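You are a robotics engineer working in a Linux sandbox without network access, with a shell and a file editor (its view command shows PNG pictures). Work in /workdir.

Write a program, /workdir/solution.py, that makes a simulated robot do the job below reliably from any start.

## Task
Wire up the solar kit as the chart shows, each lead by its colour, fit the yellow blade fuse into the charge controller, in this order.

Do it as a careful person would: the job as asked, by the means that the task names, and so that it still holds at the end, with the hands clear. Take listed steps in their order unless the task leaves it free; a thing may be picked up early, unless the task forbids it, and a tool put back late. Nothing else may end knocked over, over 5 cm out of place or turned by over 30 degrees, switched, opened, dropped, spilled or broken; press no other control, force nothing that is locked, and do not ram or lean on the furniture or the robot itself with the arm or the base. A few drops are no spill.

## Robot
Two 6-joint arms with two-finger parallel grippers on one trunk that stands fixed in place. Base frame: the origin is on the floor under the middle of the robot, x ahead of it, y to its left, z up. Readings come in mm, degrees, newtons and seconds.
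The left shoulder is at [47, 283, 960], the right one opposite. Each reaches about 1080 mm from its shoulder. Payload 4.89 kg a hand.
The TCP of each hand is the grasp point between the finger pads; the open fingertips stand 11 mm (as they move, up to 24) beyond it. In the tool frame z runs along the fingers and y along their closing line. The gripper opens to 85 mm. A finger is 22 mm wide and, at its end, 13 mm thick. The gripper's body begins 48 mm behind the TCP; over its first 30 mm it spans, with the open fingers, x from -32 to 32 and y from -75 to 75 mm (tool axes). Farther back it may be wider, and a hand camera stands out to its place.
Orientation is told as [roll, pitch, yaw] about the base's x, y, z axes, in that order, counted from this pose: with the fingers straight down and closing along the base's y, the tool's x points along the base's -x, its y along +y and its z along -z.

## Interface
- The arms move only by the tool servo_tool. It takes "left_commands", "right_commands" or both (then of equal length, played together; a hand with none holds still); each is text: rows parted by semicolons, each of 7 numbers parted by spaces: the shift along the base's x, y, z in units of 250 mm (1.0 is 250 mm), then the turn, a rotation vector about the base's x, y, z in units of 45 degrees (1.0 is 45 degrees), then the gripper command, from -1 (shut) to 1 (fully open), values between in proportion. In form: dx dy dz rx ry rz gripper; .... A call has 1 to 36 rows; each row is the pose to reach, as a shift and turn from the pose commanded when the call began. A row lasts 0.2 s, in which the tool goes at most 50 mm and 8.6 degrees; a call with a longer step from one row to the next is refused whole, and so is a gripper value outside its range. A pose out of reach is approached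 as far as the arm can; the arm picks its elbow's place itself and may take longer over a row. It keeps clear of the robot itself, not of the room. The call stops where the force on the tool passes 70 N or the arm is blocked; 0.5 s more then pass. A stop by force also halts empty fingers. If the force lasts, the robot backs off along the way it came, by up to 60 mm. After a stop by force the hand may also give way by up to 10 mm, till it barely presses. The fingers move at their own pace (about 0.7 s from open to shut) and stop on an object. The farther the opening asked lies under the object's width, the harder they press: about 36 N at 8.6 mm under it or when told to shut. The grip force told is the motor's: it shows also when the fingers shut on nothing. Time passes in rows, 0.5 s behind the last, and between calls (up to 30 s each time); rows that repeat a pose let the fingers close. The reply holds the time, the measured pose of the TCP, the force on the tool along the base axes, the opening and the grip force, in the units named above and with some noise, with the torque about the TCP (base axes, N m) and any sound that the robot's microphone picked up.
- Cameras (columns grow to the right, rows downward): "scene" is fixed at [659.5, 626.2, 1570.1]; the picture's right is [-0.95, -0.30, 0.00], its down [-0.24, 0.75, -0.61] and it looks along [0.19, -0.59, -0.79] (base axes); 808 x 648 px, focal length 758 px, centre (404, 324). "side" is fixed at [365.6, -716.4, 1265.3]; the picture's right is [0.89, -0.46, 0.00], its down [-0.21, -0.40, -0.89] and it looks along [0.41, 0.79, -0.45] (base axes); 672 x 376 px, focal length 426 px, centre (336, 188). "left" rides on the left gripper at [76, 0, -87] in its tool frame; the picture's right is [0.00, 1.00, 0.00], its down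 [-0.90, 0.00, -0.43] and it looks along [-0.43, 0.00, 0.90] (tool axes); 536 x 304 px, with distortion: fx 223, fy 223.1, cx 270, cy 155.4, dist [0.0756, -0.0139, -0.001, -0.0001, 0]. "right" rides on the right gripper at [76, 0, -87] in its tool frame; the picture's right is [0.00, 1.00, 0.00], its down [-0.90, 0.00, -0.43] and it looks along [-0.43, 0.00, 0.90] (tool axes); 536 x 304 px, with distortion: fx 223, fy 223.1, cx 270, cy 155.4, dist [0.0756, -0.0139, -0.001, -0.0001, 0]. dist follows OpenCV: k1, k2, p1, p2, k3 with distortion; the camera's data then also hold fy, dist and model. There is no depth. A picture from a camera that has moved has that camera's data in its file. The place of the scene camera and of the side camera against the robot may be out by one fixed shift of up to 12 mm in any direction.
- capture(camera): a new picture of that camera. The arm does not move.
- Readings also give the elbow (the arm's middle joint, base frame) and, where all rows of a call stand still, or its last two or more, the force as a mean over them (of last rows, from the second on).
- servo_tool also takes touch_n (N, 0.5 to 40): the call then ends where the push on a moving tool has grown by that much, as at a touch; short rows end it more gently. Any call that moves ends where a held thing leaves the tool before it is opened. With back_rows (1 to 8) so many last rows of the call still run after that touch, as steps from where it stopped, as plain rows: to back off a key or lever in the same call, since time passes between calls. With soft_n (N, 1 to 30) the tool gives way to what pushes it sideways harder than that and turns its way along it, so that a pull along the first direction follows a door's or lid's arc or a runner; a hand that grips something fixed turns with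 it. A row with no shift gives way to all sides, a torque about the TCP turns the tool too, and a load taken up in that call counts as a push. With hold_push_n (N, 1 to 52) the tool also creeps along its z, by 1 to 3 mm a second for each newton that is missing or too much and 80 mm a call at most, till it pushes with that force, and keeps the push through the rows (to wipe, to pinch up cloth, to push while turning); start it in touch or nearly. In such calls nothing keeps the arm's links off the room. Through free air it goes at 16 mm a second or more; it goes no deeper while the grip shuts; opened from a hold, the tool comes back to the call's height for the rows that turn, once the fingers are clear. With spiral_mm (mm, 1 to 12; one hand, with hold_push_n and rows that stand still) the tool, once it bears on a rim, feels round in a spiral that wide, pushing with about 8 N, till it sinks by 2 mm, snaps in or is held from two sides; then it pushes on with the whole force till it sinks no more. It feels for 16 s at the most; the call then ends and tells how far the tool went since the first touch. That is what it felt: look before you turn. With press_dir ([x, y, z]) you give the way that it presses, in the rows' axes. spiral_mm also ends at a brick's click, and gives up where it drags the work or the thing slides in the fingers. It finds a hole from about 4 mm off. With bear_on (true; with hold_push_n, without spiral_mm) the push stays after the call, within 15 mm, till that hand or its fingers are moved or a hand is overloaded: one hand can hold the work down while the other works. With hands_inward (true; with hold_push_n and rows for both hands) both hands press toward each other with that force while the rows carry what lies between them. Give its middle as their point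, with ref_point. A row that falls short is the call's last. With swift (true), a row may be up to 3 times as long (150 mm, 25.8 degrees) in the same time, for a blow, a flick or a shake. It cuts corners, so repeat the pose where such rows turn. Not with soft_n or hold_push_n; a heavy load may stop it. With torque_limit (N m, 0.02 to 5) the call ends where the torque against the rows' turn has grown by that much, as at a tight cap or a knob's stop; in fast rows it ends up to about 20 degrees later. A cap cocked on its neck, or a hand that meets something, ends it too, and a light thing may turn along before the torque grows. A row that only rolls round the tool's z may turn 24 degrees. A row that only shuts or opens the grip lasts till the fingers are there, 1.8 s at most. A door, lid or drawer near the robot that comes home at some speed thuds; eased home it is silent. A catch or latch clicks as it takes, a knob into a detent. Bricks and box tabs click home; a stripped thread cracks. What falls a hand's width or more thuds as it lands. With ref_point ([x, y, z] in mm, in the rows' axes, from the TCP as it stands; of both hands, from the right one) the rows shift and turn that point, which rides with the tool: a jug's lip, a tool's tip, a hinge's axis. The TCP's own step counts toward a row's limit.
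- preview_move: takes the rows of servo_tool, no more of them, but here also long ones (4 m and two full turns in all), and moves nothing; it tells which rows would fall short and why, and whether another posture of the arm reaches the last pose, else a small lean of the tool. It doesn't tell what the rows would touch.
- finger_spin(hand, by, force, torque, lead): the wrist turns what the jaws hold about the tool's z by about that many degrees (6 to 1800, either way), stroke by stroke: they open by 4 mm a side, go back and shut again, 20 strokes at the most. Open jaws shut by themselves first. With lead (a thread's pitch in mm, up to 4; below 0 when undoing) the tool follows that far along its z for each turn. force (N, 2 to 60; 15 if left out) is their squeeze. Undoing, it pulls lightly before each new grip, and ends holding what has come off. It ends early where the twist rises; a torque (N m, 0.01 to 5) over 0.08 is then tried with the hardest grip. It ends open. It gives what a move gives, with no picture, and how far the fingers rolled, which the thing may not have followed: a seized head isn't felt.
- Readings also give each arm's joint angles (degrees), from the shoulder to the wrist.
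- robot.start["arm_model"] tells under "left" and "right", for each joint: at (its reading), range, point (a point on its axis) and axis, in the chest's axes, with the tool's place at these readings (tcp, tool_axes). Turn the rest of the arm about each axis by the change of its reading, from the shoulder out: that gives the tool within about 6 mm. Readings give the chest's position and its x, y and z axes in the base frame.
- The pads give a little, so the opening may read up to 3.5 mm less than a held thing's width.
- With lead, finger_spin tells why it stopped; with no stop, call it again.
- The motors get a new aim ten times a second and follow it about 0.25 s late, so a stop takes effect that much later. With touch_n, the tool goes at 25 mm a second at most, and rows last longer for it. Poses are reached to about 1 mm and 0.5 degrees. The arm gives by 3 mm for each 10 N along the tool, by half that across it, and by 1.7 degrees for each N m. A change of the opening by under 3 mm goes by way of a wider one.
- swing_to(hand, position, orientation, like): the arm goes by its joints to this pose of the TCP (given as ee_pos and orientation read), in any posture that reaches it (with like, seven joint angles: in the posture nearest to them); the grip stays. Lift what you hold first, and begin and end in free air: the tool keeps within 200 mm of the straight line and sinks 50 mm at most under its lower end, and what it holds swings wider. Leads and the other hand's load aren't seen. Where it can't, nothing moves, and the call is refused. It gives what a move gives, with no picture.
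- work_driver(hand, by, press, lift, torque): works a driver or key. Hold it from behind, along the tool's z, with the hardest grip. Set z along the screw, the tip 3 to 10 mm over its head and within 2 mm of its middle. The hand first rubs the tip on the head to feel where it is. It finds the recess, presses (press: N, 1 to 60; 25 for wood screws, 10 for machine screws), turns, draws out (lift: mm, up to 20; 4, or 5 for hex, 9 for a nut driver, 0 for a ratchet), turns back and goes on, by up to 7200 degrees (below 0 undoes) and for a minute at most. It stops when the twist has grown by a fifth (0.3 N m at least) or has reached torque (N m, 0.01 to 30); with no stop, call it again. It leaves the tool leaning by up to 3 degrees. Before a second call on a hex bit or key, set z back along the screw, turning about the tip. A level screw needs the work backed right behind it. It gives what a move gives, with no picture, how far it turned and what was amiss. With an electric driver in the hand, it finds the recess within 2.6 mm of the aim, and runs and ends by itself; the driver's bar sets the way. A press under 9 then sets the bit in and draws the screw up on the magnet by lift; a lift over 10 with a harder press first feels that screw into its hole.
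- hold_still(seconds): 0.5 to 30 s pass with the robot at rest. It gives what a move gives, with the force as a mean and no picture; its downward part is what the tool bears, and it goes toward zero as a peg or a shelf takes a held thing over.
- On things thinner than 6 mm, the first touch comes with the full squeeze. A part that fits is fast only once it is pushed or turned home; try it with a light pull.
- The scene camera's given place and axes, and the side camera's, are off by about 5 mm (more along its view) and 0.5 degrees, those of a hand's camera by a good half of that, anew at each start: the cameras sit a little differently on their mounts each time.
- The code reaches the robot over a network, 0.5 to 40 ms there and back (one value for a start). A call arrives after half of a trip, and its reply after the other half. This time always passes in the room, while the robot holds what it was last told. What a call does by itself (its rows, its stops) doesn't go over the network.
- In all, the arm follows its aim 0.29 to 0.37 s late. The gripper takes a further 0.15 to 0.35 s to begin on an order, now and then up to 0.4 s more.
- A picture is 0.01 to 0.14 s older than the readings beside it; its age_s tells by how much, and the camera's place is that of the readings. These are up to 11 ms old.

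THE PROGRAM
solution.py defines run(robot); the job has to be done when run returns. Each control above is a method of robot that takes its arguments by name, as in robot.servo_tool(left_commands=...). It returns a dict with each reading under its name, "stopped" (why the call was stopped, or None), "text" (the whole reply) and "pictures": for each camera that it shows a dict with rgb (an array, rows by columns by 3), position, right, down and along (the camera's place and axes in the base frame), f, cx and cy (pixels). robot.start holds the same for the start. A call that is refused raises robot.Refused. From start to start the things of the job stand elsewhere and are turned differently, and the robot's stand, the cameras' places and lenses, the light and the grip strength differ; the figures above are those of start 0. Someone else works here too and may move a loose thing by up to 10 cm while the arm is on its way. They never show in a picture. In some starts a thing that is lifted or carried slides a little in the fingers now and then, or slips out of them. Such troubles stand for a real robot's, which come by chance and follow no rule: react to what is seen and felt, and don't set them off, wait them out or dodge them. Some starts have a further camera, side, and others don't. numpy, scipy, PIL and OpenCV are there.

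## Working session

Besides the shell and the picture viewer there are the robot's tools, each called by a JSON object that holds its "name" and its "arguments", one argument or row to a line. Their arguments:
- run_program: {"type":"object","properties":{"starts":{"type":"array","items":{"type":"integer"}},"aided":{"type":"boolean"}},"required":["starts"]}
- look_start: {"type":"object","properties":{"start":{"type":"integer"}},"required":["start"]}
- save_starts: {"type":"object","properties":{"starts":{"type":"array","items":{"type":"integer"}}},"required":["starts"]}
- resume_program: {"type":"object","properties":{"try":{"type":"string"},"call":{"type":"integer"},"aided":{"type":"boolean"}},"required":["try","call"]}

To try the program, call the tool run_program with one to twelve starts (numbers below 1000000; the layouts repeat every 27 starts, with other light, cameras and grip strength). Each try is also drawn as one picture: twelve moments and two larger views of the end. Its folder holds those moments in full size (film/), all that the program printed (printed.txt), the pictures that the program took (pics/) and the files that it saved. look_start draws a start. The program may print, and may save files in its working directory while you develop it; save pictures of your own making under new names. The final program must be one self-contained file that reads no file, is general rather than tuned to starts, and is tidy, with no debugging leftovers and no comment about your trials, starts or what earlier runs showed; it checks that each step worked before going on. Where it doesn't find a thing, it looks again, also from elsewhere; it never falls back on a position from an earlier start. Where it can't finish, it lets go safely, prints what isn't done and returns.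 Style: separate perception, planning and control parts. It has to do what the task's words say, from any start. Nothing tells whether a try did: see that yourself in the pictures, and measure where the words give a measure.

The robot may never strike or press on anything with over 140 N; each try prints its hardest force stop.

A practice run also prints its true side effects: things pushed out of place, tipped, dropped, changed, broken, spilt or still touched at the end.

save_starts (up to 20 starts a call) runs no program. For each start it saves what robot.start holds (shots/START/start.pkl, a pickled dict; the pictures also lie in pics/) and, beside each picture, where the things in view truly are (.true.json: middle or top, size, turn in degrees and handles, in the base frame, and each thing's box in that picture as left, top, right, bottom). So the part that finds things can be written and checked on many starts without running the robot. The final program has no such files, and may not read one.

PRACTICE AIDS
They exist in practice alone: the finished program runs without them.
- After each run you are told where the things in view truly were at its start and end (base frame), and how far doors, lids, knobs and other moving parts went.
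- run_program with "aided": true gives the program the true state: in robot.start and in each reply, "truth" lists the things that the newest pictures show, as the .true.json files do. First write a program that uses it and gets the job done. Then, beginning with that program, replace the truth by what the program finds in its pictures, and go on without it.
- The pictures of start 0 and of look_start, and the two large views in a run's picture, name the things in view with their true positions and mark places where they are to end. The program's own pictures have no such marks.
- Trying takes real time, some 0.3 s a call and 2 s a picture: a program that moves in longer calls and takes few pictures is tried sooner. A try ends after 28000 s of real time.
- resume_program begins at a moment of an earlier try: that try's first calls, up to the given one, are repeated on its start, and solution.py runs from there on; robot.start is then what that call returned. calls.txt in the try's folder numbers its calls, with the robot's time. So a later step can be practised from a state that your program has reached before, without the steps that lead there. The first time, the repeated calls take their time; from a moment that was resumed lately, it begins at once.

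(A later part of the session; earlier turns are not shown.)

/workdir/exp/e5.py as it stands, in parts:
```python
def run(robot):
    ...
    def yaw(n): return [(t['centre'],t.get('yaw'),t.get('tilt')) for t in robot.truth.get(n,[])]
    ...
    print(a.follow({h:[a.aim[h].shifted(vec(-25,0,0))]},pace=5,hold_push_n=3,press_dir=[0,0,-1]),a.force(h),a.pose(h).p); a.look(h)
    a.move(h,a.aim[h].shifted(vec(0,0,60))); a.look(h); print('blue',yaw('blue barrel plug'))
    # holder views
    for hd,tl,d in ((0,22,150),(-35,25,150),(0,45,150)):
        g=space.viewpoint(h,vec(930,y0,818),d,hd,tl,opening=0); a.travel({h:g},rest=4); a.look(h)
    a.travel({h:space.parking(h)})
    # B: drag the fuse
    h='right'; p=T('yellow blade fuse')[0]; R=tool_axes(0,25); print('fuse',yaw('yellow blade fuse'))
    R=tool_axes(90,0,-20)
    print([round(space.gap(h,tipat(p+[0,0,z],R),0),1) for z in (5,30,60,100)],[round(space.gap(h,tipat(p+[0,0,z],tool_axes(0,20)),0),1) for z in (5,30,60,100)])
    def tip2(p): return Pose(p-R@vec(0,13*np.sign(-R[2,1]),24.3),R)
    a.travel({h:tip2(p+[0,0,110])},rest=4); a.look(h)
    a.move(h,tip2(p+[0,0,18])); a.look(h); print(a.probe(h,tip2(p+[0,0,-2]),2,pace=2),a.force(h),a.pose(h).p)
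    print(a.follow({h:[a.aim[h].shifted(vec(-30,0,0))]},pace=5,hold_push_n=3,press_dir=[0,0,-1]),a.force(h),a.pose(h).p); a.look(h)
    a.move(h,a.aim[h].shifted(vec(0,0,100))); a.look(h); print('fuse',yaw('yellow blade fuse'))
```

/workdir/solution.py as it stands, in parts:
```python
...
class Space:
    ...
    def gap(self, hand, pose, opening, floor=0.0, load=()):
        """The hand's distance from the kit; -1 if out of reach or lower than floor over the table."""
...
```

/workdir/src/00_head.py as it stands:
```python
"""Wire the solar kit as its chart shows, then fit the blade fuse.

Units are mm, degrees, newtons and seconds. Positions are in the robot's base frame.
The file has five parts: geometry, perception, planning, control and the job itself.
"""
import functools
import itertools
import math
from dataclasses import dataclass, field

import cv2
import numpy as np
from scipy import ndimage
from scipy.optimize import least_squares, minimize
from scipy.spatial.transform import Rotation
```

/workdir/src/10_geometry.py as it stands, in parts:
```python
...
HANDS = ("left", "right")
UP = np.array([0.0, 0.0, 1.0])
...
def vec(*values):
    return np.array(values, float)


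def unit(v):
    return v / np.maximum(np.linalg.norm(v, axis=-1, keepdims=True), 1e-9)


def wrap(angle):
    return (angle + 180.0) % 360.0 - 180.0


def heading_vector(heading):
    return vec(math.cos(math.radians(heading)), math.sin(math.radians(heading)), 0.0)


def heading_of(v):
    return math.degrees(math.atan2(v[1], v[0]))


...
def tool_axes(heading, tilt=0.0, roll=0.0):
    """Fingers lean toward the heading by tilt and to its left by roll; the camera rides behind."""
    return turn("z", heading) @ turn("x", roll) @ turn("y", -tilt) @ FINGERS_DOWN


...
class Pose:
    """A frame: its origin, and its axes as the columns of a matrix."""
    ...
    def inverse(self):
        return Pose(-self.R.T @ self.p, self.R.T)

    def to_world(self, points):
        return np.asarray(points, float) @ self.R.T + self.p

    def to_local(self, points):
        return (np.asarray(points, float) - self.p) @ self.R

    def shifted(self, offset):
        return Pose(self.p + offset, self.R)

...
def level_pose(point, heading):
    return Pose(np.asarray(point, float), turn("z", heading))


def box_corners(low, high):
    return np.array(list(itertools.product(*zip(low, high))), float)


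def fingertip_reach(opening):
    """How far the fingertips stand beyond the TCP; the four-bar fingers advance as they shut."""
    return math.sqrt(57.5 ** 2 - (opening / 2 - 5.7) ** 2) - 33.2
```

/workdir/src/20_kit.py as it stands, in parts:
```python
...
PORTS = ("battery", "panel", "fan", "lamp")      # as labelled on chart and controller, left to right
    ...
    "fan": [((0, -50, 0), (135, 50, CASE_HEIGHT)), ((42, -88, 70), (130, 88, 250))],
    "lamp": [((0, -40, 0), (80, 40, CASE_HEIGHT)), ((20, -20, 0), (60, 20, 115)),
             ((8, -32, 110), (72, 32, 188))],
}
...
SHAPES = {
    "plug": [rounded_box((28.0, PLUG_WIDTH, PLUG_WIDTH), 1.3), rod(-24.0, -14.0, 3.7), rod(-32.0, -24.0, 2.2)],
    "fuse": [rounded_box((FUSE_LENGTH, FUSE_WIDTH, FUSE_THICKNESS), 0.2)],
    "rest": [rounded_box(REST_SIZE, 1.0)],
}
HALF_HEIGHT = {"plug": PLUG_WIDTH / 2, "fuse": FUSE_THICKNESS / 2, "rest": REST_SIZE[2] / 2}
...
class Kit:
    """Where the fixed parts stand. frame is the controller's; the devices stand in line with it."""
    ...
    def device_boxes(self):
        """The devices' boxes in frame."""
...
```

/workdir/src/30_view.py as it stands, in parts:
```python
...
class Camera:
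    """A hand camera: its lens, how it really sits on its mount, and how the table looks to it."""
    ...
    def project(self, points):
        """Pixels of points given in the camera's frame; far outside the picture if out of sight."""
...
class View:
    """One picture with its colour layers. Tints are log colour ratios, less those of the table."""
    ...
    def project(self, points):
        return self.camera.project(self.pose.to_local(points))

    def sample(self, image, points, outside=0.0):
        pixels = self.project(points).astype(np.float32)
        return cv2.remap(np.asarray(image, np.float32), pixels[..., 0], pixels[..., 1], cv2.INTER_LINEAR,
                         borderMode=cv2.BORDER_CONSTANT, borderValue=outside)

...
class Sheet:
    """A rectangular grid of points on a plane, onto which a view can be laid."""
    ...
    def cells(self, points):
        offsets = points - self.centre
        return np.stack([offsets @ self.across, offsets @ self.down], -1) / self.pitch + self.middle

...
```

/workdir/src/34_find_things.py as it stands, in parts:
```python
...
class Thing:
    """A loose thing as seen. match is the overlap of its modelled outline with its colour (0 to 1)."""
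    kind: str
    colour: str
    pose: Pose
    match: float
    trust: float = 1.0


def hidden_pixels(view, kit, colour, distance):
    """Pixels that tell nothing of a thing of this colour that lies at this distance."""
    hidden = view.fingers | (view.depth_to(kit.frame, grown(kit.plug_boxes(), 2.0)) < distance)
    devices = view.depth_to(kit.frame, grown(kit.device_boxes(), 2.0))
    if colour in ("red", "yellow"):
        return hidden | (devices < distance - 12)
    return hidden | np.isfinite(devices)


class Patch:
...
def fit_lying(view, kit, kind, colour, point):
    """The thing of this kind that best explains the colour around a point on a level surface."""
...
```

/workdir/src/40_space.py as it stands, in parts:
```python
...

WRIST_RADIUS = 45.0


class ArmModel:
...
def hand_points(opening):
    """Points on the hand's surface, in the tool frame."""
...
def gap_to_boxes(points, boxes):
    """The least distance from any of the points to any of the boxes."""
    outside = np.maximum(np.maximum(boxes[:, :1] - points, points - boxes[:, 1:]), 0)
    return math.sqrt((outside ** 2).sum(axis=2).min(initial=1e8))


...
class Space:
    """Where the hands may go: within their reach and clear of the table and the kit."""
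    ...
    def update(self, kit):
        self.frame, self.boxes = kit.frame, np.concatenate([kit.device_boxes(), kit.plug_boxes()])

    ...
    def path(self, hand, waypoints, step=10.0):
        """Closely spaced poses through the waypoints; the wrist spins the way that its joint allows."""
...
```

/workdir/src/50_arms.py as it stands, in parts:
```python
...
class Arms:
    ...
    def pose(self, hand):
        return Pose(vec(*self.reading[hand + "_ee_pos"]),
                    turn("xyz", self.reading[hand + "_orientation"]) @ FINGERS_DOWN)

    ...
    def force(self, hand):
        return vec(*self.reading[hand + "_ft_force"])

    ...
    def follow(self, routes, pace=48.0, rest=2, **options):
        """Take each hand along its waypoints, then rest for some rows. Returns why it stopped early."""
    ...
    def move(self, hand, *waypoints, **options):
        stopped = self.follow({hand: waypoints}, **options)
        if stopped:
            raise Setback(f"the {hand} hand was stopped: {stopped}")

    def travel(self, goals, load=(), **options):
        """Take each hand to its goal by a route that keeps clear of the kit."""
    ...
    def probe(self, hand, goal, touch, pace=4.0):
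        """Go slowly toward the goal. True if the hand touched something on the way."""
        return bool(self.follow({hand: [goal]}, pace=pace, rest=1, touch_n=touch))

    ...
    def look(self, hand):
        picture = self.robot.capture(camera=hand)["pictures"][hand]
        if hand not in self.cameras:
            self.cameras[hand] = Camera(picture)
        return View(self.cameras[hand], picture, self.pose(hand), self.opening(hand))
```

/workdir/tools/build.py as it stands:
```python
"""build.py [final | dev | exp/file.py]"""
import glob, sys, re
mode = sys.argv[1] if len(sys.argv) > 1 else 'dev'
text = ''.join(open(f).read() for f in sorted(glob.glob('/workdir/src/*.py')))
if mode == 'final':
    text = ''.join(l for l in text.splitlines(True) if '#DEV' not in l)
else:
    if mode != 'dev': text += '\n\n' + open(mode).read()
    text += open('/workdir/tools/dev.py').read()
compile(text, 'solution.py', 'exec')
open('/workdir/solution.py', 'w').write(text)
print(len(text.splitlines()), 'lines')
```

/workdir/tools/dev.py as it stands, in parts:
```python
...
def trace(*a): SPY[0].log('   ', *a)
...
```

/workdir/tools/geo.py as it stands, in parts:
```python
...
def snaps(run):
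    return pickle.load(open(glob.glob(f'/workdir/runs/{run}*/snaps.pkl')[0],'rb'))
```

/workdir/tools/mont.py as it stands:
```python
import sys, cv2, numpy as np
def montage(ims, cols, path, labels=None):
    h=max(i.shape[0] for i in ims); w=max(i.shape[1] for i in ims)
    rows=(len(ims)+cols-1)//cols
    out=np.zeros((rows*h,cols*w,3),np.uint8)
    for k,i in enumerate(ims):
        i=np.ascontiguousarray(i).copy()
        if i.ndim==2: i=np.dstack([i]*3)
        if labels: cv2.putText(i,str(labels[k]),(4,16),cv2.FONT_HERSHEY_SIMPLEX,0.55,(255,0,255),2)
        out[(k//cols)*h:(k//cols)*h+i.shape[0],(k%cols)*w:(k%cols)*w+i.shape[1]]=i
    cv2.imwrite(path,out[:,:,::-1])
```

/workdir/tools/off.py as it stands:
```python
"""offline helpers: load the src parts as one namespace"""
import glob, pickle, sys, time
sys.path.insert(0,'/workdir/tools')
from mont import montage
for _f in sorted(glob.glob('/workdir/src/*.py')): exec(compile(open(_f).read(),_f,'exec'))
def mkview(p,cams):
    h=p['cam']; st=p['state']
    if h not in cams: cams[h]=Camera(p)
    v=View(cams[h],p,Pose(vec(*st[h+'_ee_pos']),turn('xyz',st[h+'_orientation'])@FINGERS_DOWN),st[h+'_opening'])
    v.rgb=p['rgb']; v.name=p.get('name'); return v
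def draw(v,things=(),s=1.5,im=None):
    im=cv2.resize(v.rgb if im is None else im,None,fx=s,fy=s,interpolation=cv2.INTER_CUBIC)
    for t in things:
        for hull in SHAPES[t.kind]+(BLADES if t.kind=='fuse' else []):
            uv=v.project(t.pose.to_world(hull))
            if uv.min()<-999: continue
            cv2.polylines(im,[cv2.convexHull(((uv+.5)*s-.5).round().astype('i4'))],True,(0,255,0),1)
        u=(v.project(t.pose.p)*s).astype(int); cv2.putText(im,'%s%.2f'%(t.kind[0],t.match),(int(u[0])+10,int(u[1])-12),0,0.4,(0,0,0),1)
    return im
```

```bash
cd /workdir; cat > tmp/k4.py <<'E'
exec(open('/workdir/tools/off.py').read())
def boxes(v,kit,s=1.5):
    im=cv2.resize(v.rgb,None,fx=s,fy=s,interpolation=cv2.INTER_CUBIC)
    for lo,hi in kit.device_boxes():
        if hi[1]-lo[1]>1000: continue
        C=box_corners(lo,hi)
        for i,j in itertools.combinations(range(8),2):
            if bin(i^j).count('1')==1:
                uv=v.project(kit.frame.to_world(np.linspace(C[i],C[j],8)))
                if uv.min()>-999: cv2.polylines(im,[((uv+.5)*s-.5).round().astype('i4')],False,(255,0,255),1)
    return im
L=pickle.load(open('runs/005_start0/snaps.pkl','rb')); cams={}
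y0=50
kit=Kit(level_pose([880,y0,740],0))
for d,o in zip(PORTS,(214,385,-377,-221)): kit.sockets[d,d]=vec(880,y0+o,776)
V=[mkview(p,cams) for p in L]
ims=[boxes(v,kit,1.4)[::-1,::-1] for v in V if v.name in('dev',)]
s=pickle.load(open('shots/0/start.pkl','rb'))
for c in ('scene','side'):
    p=s['pictures'][c]; cam=Camera(p); cam.table_tint=np.zeros(2,'f4'); v=View(cam,p,Pose(vec(0,0,3000),np.eye(3)),85); v.rgb=p['rgb']
    u=v.project(vec(920,-200,830)); k=2.2 if c=='scene' else 2.2
    im=boxes(v,kit,k); x,y=(u*k).astype(int); ims.append(im[max(y-212,0):y+213,max(x-375,0):x+375])
montage(ims,2,'tmp/a.png')
E
python3 tmp/k4.py
```

```text
(no output)
```

View /workdir/tmp/a.png

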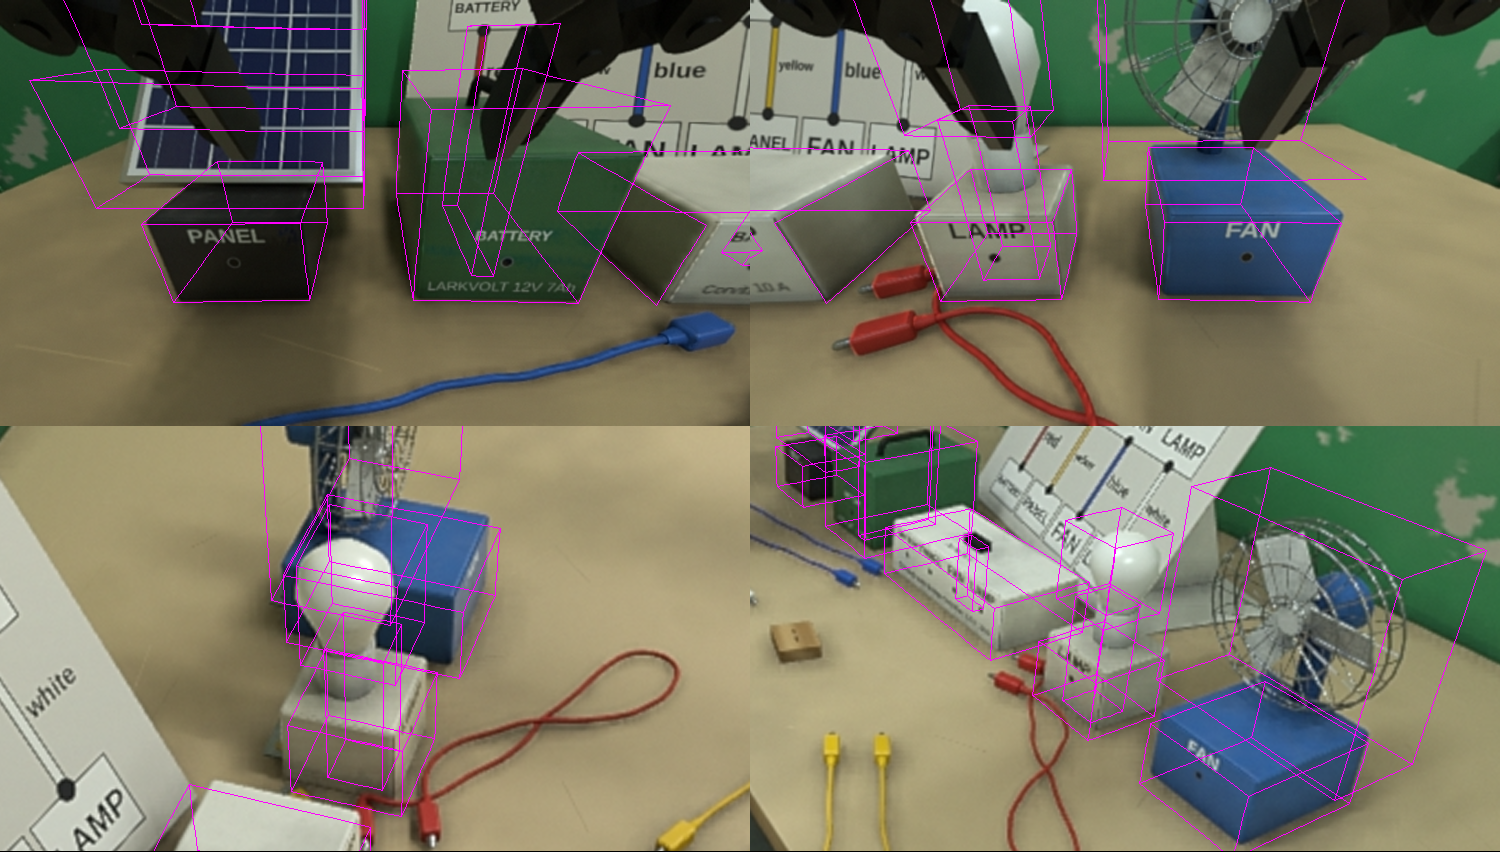

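```bash
cd /workdir; python3 - <<'E'
p='src/20_kit.py'; s=open(p).read()
s=s.replace("""((20, -20, 0), (60, 20, 115)),
             ((8, -32, 110), (72, 32, 188))],""","""((22, -20, 0), (62, 20, 130)),
             ((11, -18, 132), (73, 18, 178)), ((24, -31, 132), (60, 31, 178)), ((20, -22, 124), (64, 22, 187))],""")
open(p,'w').write(s)
E
cat > tmp/k3.py <<'E'
exec(open('/workdir/tools/off.py').read())
s=pickle.load(open('shots/0/start.pkl','rb')); sp=Space(s)
y0=50
kit=Kit(level_pose([880,y0,740],0))
for d,o in zip(PORTS,(214,385,-377,-221)): kit.sockets[d,d]=vec(880,y0+o,776)
sp.update(kit)
p=vec(948,-106,749)
for hand in HANDS:
  res=[]
  for hd in (-110,-90,-70,-45,-20,0,20,45,70,90,110):
    for tl in (-20,-10,0,10,20,30):
        for ro in (-30,-20,-10,0,10,20,30):
            R=tool_axes(hd,tl,ro); P=hand_points(0)@R.T; low=P[P[:,2]<P[:,2].min()+1].mean(0); g=Pose(p-low,R)
            res.append((round(min(sp.gap(hand,g.shifted(d),0) for d in (0*UP,-30*R[:,2],-60*R[:,2],-100*R[:,2],vec(-30,0,0),vec(-60,0,0),vec(-90,0,0))),1),hd,tl,ro))
  print(hand,sorted(res)[::-1][:12])
E
python3 tmp/k3.py
```

```text
left [(0.0, 20, 30, -30), (0.0, 0, 30, -30), (0.0, -70, 30, 30), (0.0, -90, 30, 30), (-1.0, 110, 30, 30), (-1.0, 110, 30, 20), (-1.0, 110, 30, 10), (-1.0, 110, 30, 0), (-1.0, 110, 30, -10), (-1.0, 110, 30, -20), (-1.0, 110, 30, -30), (-1.0, 110, 20, 30)]
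right [(4.3, -90, 20, 20), (4.2, -90, 20, 30), (3.1, 70, 0, -30), (1.5, -45, 30, 10), (0.1, 70, 10, -30), (0.0, 110, -10, -30), (0.0, 110, -20, -20), (0.0, 110, -20, -30), (0.0, 90, 0, -30), (0.0, 90, -10, -20), (0.0, 90, -10, -30), (0.0, 90, -20, -20)]
```

```bash
cd /workdir; python3 - <<'E'
p='exp/e5.py'; s=open(p).read()
i=s.index("    R=tool_axes(90,0,-20)")
s=s[:i]+'''    R=tool_axes(-90,20,20); P=hand_points(0)@R.T; low=P[P[:,2]<P[:,2].min()+1].mean(0)
    tip2=lambda p,back=0: Pose(p-low-back*R[:,2],R)
    a.travel({h:tip2(p+[0,0,18],110)},rest=4); a.look(h)
    print(a.probe(h,tip2(p+[0,0,18]),4,pace=5),a.force(h)); a.look(h); print(a.probe(h,tip2(p+[0,0,-2]),2,pace=2),a.force(h),a.pose(h).p+low)
    print(a.follow({h:[a.aim[h].shifted(vec(-90,0,0))]},pace=6,hold_push_n=3,press_dir=[0,0,-1]),a.force(h),a.pose(h).p+low); a.look(h)
    a.move(h,a.aim[h].shifted(-80*R[:,2])); a.look(h); print('fuse',yaw('yellow blade fuse'))
'''
open(p,'w').write(s)
E
python3 tools/build.py exp/e5.py
```

```text
1055 lines
```

{"name": "run_program", "arguments": {
  "starts": [0],
  "aided": true
}}

```text
start 0: the program ran to its end; ended at 60 s after 31 calls; force stops 0; side effects: none; picture: runs/006_start0/film.png
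truly, at the start (base frame, mm): yellow kit lead middle [594.0, -279.0, 741.0]; yellow barrel plug middle [652.0, -128.0, 747.0], turned -18.0 degrees; yellow barrel plug middle [690.0, -149.0, 747.0], turned -15.0 degrees; red kit lead middle [806.0, -228.0, 743.0]; red barrel plug middle [851.0, -117.0, 747.0], turned 110.0 degrees; red barrel plug middle [892.0, -100.0, 747.0], turned -145.0 degrees; white kit lead middle [610.0, 312.0, 743.0]; white barrel plug middle [647.0, 154.0, 747.0], turned 137.0 degrees; white barrel plug middle [688.0, 170.0, 747.0], turned 136.0 degrees; blue kit lead middle [794.0, 314.0, 743.0]; blue barrel plug middle [813.0, 152.0, 747.0], turned 121.0 degrees; blue barrel plug middle [855.0, 163.0, 747.0], turned 101.0 degrees; yellow blade fuse middle [948.0, -106.0, 744.0], turned -126.0 degrees; charge controller middle [941.0, 50.0, 779.0], turned -90.0 degrees; fuse rest middle [699.0, 49.0, 748.0], turned -103.0 degrees
truly, at the end (base frame, mm): yellow kit lead middle [594.0, -279.0, 741.0]; yellow barrel plug middle [652.0, -128.0, 747.0], turned -18.0 degrees; yellow barrel plug middle [690.0, -149.0, 747.0], turned -15.0 degrees; red kit lead middle [787.0, -247.0, 743.0]; red barrel plug middle [818.0, -131.0, 747.0], turned -45.0 degrees; red barrel plug middle [842.0, -105.0, 747.0], turned -136.0 degrees; white kit lead middle [610.0, 312.0, 743.0]; white barrel plug middle [647.0, 154.0, 747.0], turned 137.0 degrees; white barrel plug middle [688.0, 170.0, 747.0], turned 136.0 degrees; blue kit lead middle [793.0, 313.0, 743.0]; blue barrel plug middle [813.0, 152.0, 747.0], turned 121.0 degrees; blue barrel plug middle [850.0, 162.0, 747.0], turned 85.0 degrees; yellow blade fuse middle [871.0, -103.0, 744.0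], turned -135.0 degrees; charge controller middle [941.0, 50.0, 779.0], turned -90.0 degrees; fuse rest middle [699.0, 32.0, 748.0], turned -92.0 degrees; wiring chart middle [1149.0, 89.0, 873.0], turned -103.0 degrees
rest [([699.0, 49.0, 748.0], -103.0, 0)]
False [ 0.3 -1.3 -0.8]
rest [([699.0, 32.0, 748.0], -92.0, 0)]
blue [([813.0, 152.0, 747.0], 121.0, 90), ([855.0, 163.0, 747.0], 101.0, 90)]
True [0.  0.2 1.8] [856.1 164.  780.1]
None [ 0.7 -1.   1.6] [831.3 163.3 775.6]
blue [([813.0, 152.0, 747.0], 121.0, 90), ([850.0, 162.0, 747.0], 85.0, 90)]
fuse [([948.0, -106.0, 744.0], -126.0, 90)]
False [-0.1 -0.1 -0.1]
True [ 0.6 -0.9  0. ] [ 951.3 -105.8  746.7]
None [0.6 0.7 3.3] [ 860.7 -106.4  747. ]
fuse [([871.0, -103.0, 744.0], -135.0, 90)]
real 95 s, sim 60 s, 12 pics
```

```bash
cd /workdir; cat > tools/pics.py <<'E'
"""pics.py RUN i j k ... [c=cols] [s=scale]: montage of saved hand pictures (turned upright)"""
import sys,pickle,glob,cv2
sys.path.insert(0,'/workdir/tools')
from mont import montage
a=sys.argv[1:]; L=pickle.load(open(sorted(glob.glob(f'/workdir/runs/{a[0]}/snaps.pkl'))[-1],'rb'))
o=dict(x.split('=') for x in a[1:] if '=' in x); I=[]
for x in a[1:]:
    if '=' in x: continue
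    I+= list(range(int(x.split('-')[0]),int(x.split('-')[1])+1)) if '-' in x else [int(x)]
s=float(o.get('s',1))
montage([cv2.resize(L[i]['rgb'][::-1,::-1],None,fx=s,fy=s,interpolation=cv2.INTER_AREA if s<1 else cv2.INTER_CUBIC) for i in I],int(o.get('c',3)),'/workdir/tmp/a.png',['%d %s %s'%(i,L[i]['cam'][0],L[i]['name'].split('>')[-1]) for i in I])
E
python3 tools/pics.py 006_start0 2-10; cat runs/006_start0/trace.txt | cut -c1-260
```

```text
#1 t3.3 travel L [530.9, 550.5, 1079.1] [0, 0, 0] F [0.5, -0.4, -0.7] o 0.4 g29 
#1 t3.3 travel R [532.2, -550.1, 1079.7] [0, 0, 0] F [0.1, 0.3, 0.9] o 0.0 g30 
#2 t7.3 travel L [700.8, 115.2, 841.8] [0, 0, 0] F [-0.4, 1.1, -0.5] o 0.4 g29 
#3 pic 0 left 
#4 t9.3 move L [698.0, 103.6, 769.9] [0, 0, 0] F [0.7, 0.0, 0.1] o 0.4 g29 
#5 t12.5 probe L [698.8, 70.4, 770.0] [0, 0, 0] F [0.3, -1.3, -0.8] o 0.4 g29 
#6 t14.3 move L [698.4, 79.8, 849.5] [0, 0, 0] F [0.0, -0.1, 0.6] o 0.4 g30 
#7 pic 1 left 
#8 t16.8 travel L [858.3, 162.9, 834.2] [0, -20, 0] F [-1.0, -1.0, -0.1] o 0.4 g29 
#9 pic 2 left 
#10 t18.5 move L [857.0, 163.3, 789.6] [0, -20, 0] F [0.3, -0.7, 0.0] o 0.4 g29 
#11 t21.0 probe L [856.1, 164.0, 780.1] [0, -20, 0] F [0.0, 0.2, 1.8] o 0.4 g29 {'stopped': "stopped in row 10 (left hand): the force on the tool changed by as much as was asked; the commanded pose now lies on the row's line, as far along as the tool got", 'st
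#12 t23.6  L [831.3, 163.3, 775.6] [0, -20, 0] F [0.7, -1.0, 1.6] o 0.4 g29 
#13 pic 3 left 
#14 t25.5 move L [830.7, 163.2, 835.3] [0, -20, 0] F [0.1, -0.1, -0.7] o 0.4 g29 
#15 pic 4 left 
#16 t28.2 travel L [938.1, 49.3, 882.6] [0, -22, 0] F [0.0, 0.3, -0.6] o 0.4 g29 
#17 pic 5 left 
#18 t31.1 travel L [936.2, 46.0, 883.6] [0, -25, -35] F [0.7, -0.3, 0.6] o 0.4 g29 
#19 pic 6 left 
#20 t34.2 travel L [912.5, 49.2, 881.9] [0, -45, 0] F [0.5, -0.3, 0.6] o 0.4 g29 
#21 pic 7 left 
#22 t39.0 travel L [528.7, 547.4, 1077.3] [0, 0, 0] F [-0.8, 0.8, -0.1] o 0.4 g28 
#23 t44.3 travel R [919.3, -68.9, 886.5] [22, -19, -97] F [0.6, -0.1, 1.2] o 0.0 g29 
#24 pic 8 right 
#25 t50.7 probe R [953.4, -108.1, 790.9] [22, -19, -97] F [-0.1, -0.1, -0.1] o 0.0 g30 
#26 pic 9 right 
#27 t53.7 probe R [954.5, -107.9, 775.9] [22, -19, -97] F [0.6, -0.9, 0.0] o 0.0 g29 {'stopped': "stopped in row 12 (right hand): the force on the tool changed by as much as was asked; the commanded pose now lies on the row's line, as far along as the tool got
#28 t58.6  R [863.9, -108.5, 776.2] [22, -19, -97] F [0.6, 0.7, 3.3] o 0.0 g29 
#29 pic 10 right 
#30 t60.5 move R [838.1, -81.4, 845.5] [22, -19, -97] F [0.3, 0.5, -0.3] o 0.0 g29 
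#31 pic 11 right 
```

View /workdir/tmp/a.png

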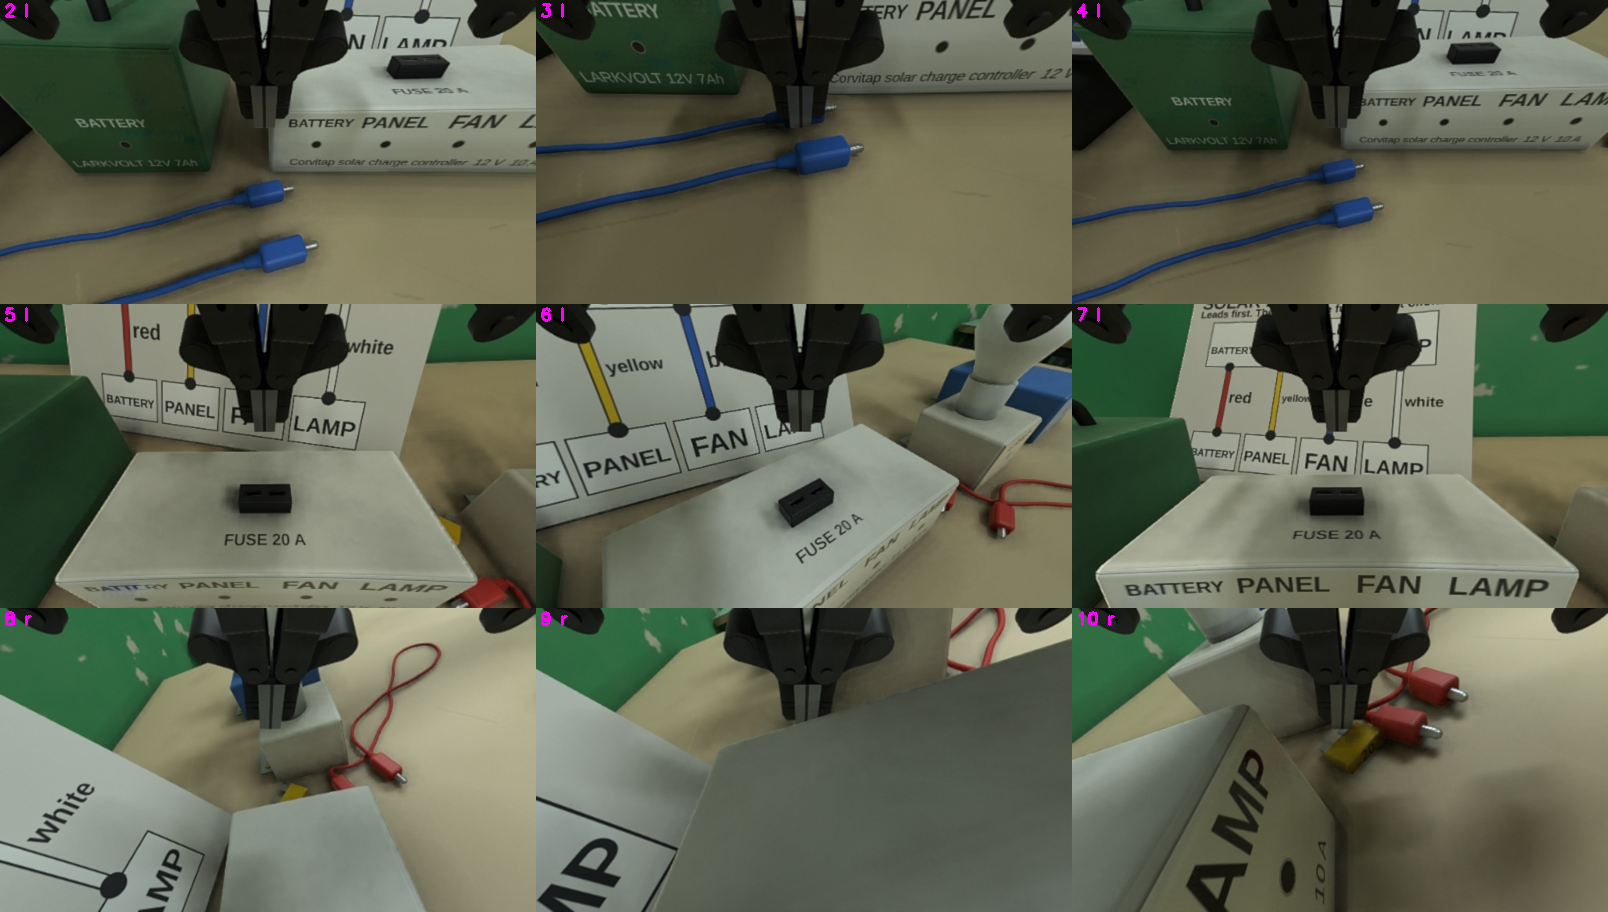

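```bash
cd /workdir
cat > src/42_grasps.py <<'E'


# --- Grasps ---------------------------------------------------------------------------

class Style(NamedTuple):
    """How the hand sits on a thing that lies flat."""
    spin: float      # the hand's heading less the thing's: a multiple of 90
    skew: float      # further spin, which the closing fingers pass on to the thing
    tilt: float
    roll: float
    along: float     # the fingertips' place on the thing's axis
    spare: float     # opening beyond the thing's width
    rise: float      # the fingertips' height over the surface


def styles(**options):
    """Every combination of the options, each given as {value: cost}, as (cost, style)."""
    choices = itertools.product(*(options[name].items() for name in Style._fields))
    return sorted((sum(cost for _, cost in choice), Style(*(value for value, _ in choice))) for choice in choices)


PLUG_STYLES = styles(spin={0: 0}, skew={0: 0, 12: 3, -12: 3, 24: 8, -24: 8}, tilt={25: 0, 15: 2, 35: 3, 5: 5},
                     roll={0: 0, 10: 4, -10: 4, 20: 12, -20: 12}, along={-2: 0, -8: 3, 3: 5},
                     spare={14: 0, 7: 3}, rise={1.5: 0, 5.5: 4})
ANY_PLUG_STYLES = styles(spin={0: 0, 180: 2}, skew={0: 0, 24: 5, -24: 5}, tilt={15: 0, 30: 2, 0: 1, -15: 2, -30: 4},
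                         roll={0: 0, 10: 3, -10: 3, 20: 9, -20: 9}, along={0: 0, -12: 3, 12: 4},
                         spare={14: 0, 7: 3}, rise={1.5: 0, 5.5: 4})
ANY_FUSE_STYLES = styles(spin={0: 0, 180: 0}, skew={0: 0, 15: 4, -15: 4}, tilt={15: 0, 30: 2, 0: 1, -15: 1, -30: 3},
                         roll={0: 0, 8: 5, -8: 5}, along={0: 0, -8: 3, 8: 3}, spare={14: 0, 8: 3}, rise={1.2: 0, 4.5: 6})
FITTING_STYLES = styles(spin={180: 0}, skew={0: 0}, tilt={-55: 0, -48: 2}, roll={0: 0}, along={0.5: 0, -1.5: 1},
                        spare={12: 0, 8: 3}, rise={0.8: 0})
REST_STYLES = styles(spin={0: 0, 90: 0, 180: 0, 270: 0}, skew={0: 0}, tilt={10: 0, 25: 1, -10: 1, -25: 3}, roll={0: 0},
                     along={0: 0, -14: 3, 14: 3}, spare={14: 0, 8: 3}, rise={7: 0})


@dataclass
class Grasp:
    """held is the thing's pose in the tool frame once the fingers have shut on it."""
    hand: str
    thing: Thing
    style: Style

    def __post_init__(self):
        style = self.style
        self.width = np.ptp(SHAPES[self.thing.kind][0][:, 0 if style.spin % 180 else 1])
        self.opening = self.width + style.spare
        self.pose = self._tool_pose(style)
        self.hover = self.pose.shifted(-self.pose.R[:, 2] * HOVER_HEIGHT / max(-self.pose.R[2, 2], 0.8))

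    @functools.cached_property
    def held(self):
        raised = (self.style.spare / 2 + 13) * abs(math.sin(math.radians(self.style.roll)))
        square = self.style._replace(skew=0, roll=0, rise=self.style.rise + raised)
        return self._tool_pose(square).inverse() @ self.thing.pose

    def _tool_pose(self, style):
        pose = self.thing.pose
        axes = tool_axes(pose.heading + style.spin + style.skew, style.tilt, style.roll)
        pinch = pose.p + style.along * heading_vector(pose.heading + style.spin % 180)
        drop = 11 * abs(axes[2, 0]) + (self.opening / 2 + 13) * abs(axes[2, 1])
        tip = vec(*pinch[:2], self.thing.underside + style.rise + drop)
        across = unit(axes[:, 1] * vec(1, 1, 0))
        tip += across * ((pinch + 3 * UP - tip) @ axes[:, 1]) / (across @ axes[:, 1])
        return Pose(tip - fingertip_reach(self.width) * axes[:, 2], axes)

    def footprint(self):
        """Points of the strips that the fingertips land on and sweep as they shut."""
        x, y, back = np.meshgrid(np.linspace(-11, 11, 7), np.linspace(self.width / 2 + 1, self.opening / 2 + 13, 6), (0, 9))
        strip = np.column_stack([x.ravel(), y.ravel(), fingertip_reach(self.width) - back.ravel()])
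        return self.pose.to_world(np.vstack([strip, strip * vec(1, -1, 1)]))

    def placing(self, place):
        """The tool's pose that puts the thing at this place."""
        return place @ self.held.inverse()


def gap_to_things(pose, opening, things):
    points = pose.to_world(hand_points(round(opening)))
    return min([gap_to_boxes(thing.pose.to_local(points), thing.box[None]) for thing in things], default=1e3)


def hand_fits(space, hand, poses, opening, others, margin=2.0):
    """Whether the hand keeps clear of the kit and of the other loose things at these poses."""
    return (all(space.gap(hand, pose, opening) >= margin for pose in poses)
            and gap_to_things(poses[0], opening, others) >= 1.0)


def can_reach(space, grasp, others):
    steps = [grasp.pose.shifted(share * (grasp.hover.p - grasp.pose.p)) for share in (0.0, 1.0, 0.25, 0.5, 0.75)]
    return hand_fits(space, grasp.hand, steps, grasp.opening, others, 1.0 if grasp.style.rise < 1 else 2.0)
E
python3 - <<'E'
p='src/00_head.py'; s=open(p).read()
s=s.replace("from dataclasses import dataclass, field\n","from dataclasses import dataclass, field, replace\nfrom typing import NamedTuple\n"); open(p,'w').write(s)
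p='src/40_space.py'; s=open(p).read()
s=s.replace("WRIST_RADIUS = 45.0\n","WRIST_RADIUS = 45.0\nHOVER_HEIGHT = 55.0\n"); open(p,'w').write(s)
p='src/34_find_things.py'; s=open(p).read()
s=s.replace("""    trust: float = 1.0

""","""    trust: float = 1.0

    @property
    def underside(self):
        return self.pose.p[2] - HALF_HEIGHT[self.kind]

    @property
    def box(self):
        body = SHAPES[self.kind][0]
        return np.array([body.min(axis=0), body.max(axis=0)])

""",1); open(p,'w').write(s)
E
cat > tmp/lay.py <<'E'
exec(open('/workdir/tools/off.py').read())
import json
out={}
ims=[]
for i in range(27):
    s=pickle.load(open(f'shots/{i}/start.pkl','rb'))
    T={}
    for f in glob.glob(f'shots/{i}/pics/*.true.json'):
        j=json.load(open(f)); j=j if isinstance(j,list) else j.get('things',j)
        for t in j: T[t['name'],tuple(t['centre'])]=t
    y0=[t for t in T.values() if t['name']=='charge controller'][0]['centre'][1]
    kit=Kit(level_pose([880,y0,740],0))
    for d,o in zip(PORTS,(214,385,-377,-221)): kit.sockets[d,d]=vec(880,y0+o,776)
    p=s['pictures']['scene']; cam=Camera(p); v=View(cam,p,Pose(vec(0,0,3000),np.eye(3)),85); v.rgb=p['rgb']
    th=[]
    for t in T.values():
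        w=t['name'].split(); k=w[-1]
        if k in('plug','fuse','rest'):
            c=vec(*t['centre']); col='wood' if k=='rest' else w[0]
            if k=='plug':
                f=fit_lying(v,kit,k,col,c); h=f.pose.heading
                lead=[x for x in T.values() if x['name']==col+' kit lead'][0]['centre']
                if heading_vector(h)@(c-lead)<0: h+=180
                if f.match<0.6: h=heading_of(c-lead)
                th.append(Thing(k,col,level_pose(c,h),f.match))
            else: th.append(Thing(k,col,level_pose(c,t['yaw']),1))
    out[i]=(y0,[(t.kind,t.colour,t.pose.p,t.pose.heading,t.match) for t in th])
    sh=Sheet(vec(790,y0,745),vec(0,-1,0),vec(-1,0,0),(1000,440),2.0)
    im=v.sample(p['rgb'],sh.points).astype('u1')
    for t in th:
        if t.kind=='plug': cv2.arrowedLine(im,tuple(sh.cells(t.pose.p).astype(int)),tuple(sh.cells(t.pose.to_world((36,0,0))).astype(int)),(0,255,0),1)
        if t.kind=='fuse': cv2.circle(im,tuple(sh.cells(t.pose.p).astype(int)),12,(255,0,255),1)
    ims.append(im)
pickle.dump(out,open('tmp/lay.pkl','wb'))
montage(ims[:15],3,'tmp/a.png',list(range(15))); montage(ims[15:],3,'tmp/b.png',list(range(15,27)))
E
time python3 tmp/lay.py
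```

```text
real	0m47.665s
user	0m46.685s
sys	0m0.932s
```

View /workdir/tmp/a.png

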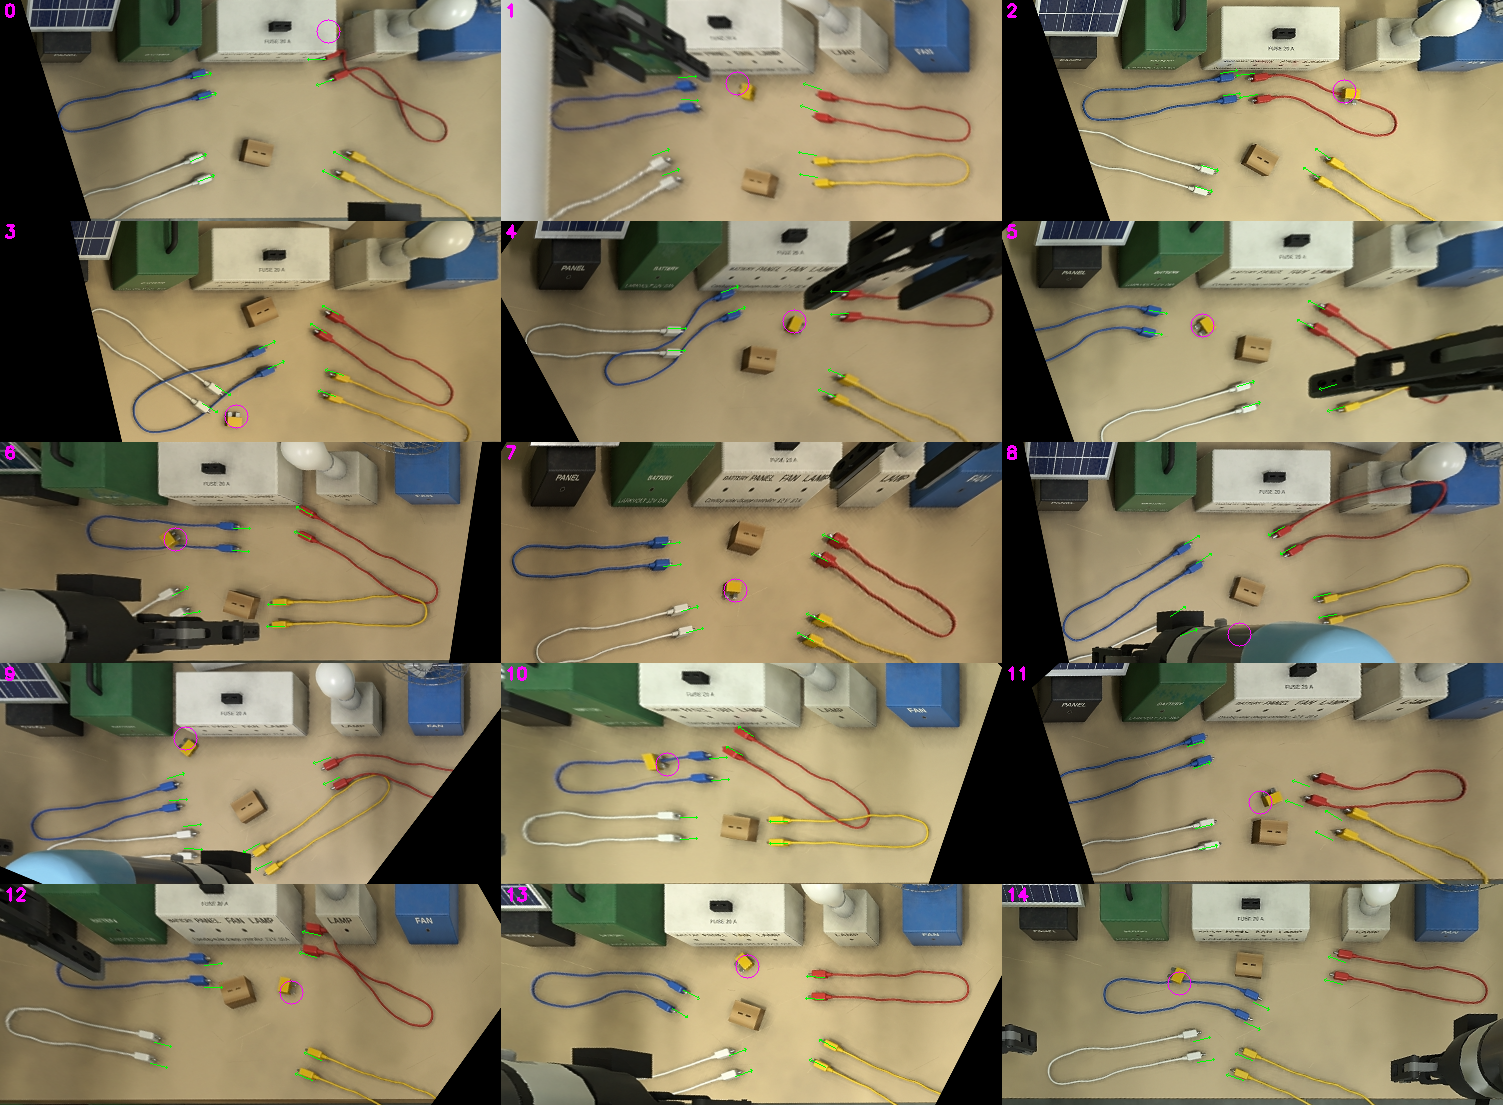

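View /workdir/tmp/b.png

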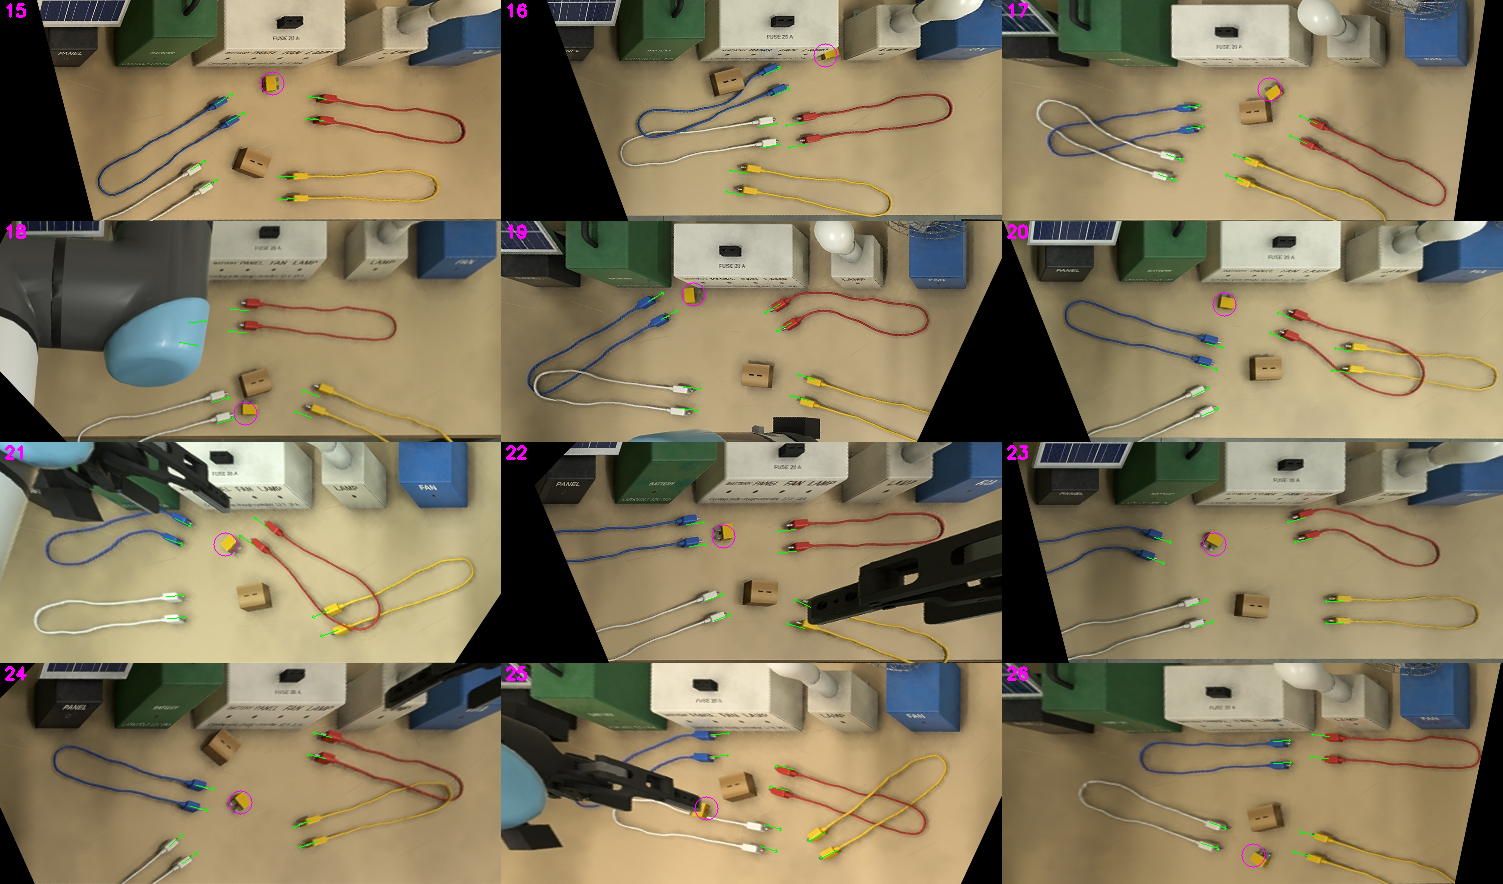

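```bash
cd /workdir; cat > tmp/lay2.py <<'E'
exec(open('/workdir/tools/off.py').read())
D=pickle.load(open('tmp/lay.pkl','rb'))
sp=Space(pickle.load(open('shots/0/start.pkl','rb')))
for i,(y0,th) in D.items():
    kit=Kit(level_pose([880,y0,740],0))
    for d,o in zip(PORTS,(214,385,-377,-221)): kit.sockets[d,d]=vec(880,y0+o,776)
    sp.update(kit)
    th=[Thing(k,c,level_pose(p,h),m) for k,c,p,h,m in th]; out=[]
    for t in th:
        if t.kind=='rest' or t.pose.p[0]<815: continue
        oth=[o for o in th if o is not t]; t0=time.time()
        def best(S):
            for c,s in S:
                for h in HANDS:
                    if can_reach(sp,Grasp(h,t,s),oth): return '%d:%s'%(c,','.join('%g'%x for x in s))
        b=best(PLUG_STYLES) if t.kind=='plug' else best(ANY_FUSE_STYLES)
        if b is None and t.kind=='plug': b='any %s'%best(ANY_PLUG_STYLES)
        if b is None or not b.startswith('0:'): out.append('%s%s(%d,%d,h%d) %s'%(t.colour[0],t.kind[0],880-t.pose.p[0],t.pose.p[1]-y0,wrap(t.pose.heading),b))
    print(i,y0,' | '.join(out))
E
time python3 tmp/lay2.py
```

```text
0 50.0 rp(29,-167,h110) 9:0,0,5,-10,-2,14,1.5 | rp(-12,-150,h92) 12:0,-12,5,-10,-2,14,1.5 | bp(25,113,h-76) 12:0,0,5,10,-8,14,1.5 | yf(-68,-156,h-126) None
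1 50.0 bp(25,145,h-86) 18:0,12,35,20,-2,14,1.5
2 -50.0 rp(59,-11,h98) 3:0,-12,25,0,-2,14,1.5 | rp(16,-4,h98) any None | bp(17,64,h-79) any None | yf(53,-185,h85) 2:180,0,30,0,0,14,1.2
3 -50.0 
4 -50.0 rp(55,-194,h94) 3:0,-12,25,0,-2,14,1.5 | rp(11,-195,h88) any None | bp(12,59,h-71) any None
5 0.0 bp(48,205,h-101) 12:0,0,25,20,-2,14,1.5
6 0.0 rp(16,-124,h60) 3:0,-12,25,0,-2,14,1.5 | bp(42,34,h-93) 6:0,0,15,10,-2,14,1.5
7 -100.0 
8 0.0 rp(39,-64,h121) 13:0,0,5,-10,-2,14,5.5
9 100.0 rp(58,-160,h112) 2:0,0,15,0,-2,14,1.5 | yf(21,130,h-40) 7:0,0,30,8,0,14,1.2
10 0.0 rp(16,-5,h58) 28:0,-12,35,-20,-8,7,5.5 | bp(60,83,h-87) 2:0,0,15,0,-2,14,1.5
11 50.0 bp(37,130,h-73) 7:0,12,25,10,-2,14,1.5
12 0.0 rp(16,-133,h76) 5:0,0,5,0,-2,14,1.5 | rp(-27,-140,h77) 9:0,0,5,-10,-2,14,1.5 | bp(32,91,h-85) 9:0,0,15,10,-8,14,1.5
13 100.0 yf(34,8,h42) 2:0,0,30,0,0,14,1.2
14 0.0 rp(26,-187,h72) 10:0,-12,25,-10,-2,7,1.5
15 0.0 
16 0.0 bp(19,-27,h-66) 21:0,0,35,20,-8,7,1.5 | yf(-19,-149,h-74) 8:0,0,15,8,0,8,1.2
17 0.0 
18 -50.0 rp(49,4,h86) 3:0,-12,25,0,-2,14,1.5
19 200.0 rp(35,-58,h122) 14:0,0,15,-20,-2,14,1.5 | bp(30,206,h-60) 6:0,12,35,0,-2,14,1.5
20 0.0 yf(37,55,h-100) 11:180,-15,30,-8,0,14,1.2
21 -100.0 bp(62,169,h-110) 7:0,12,25,10,-2,14,1.5 | bp(22,150,h-118) any 8:0,0,-15,10,0,7,1.5
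22 50.0 rp(45,-88,h94) 4:0,0,25,-10,-2,14,1.5 | bp(35,129,h-82) 8:0,-12,5,0,-2,14,1.5
23 50.0 rp(20,-106,h107) 35:0,-24,35,-20,3,7,5.5 | bp(60,195,h-108) 9:0,0,5,10,-2,14,1.5
24 100.0 rp(18,-162,h76) 15:0,0,25,-20,-2,7,1.5
25 0.0 bp(12,79,h-87) any None
26 0.0 rp(16,-154,h86) 9:0,0,5,-10,-2,14,1.5 | bp(26,-42,h-88) 15:0,0,25,20,-2,7,1.5
real	0m22.864s
user	0m22.990s
sys	0m0.076s
```

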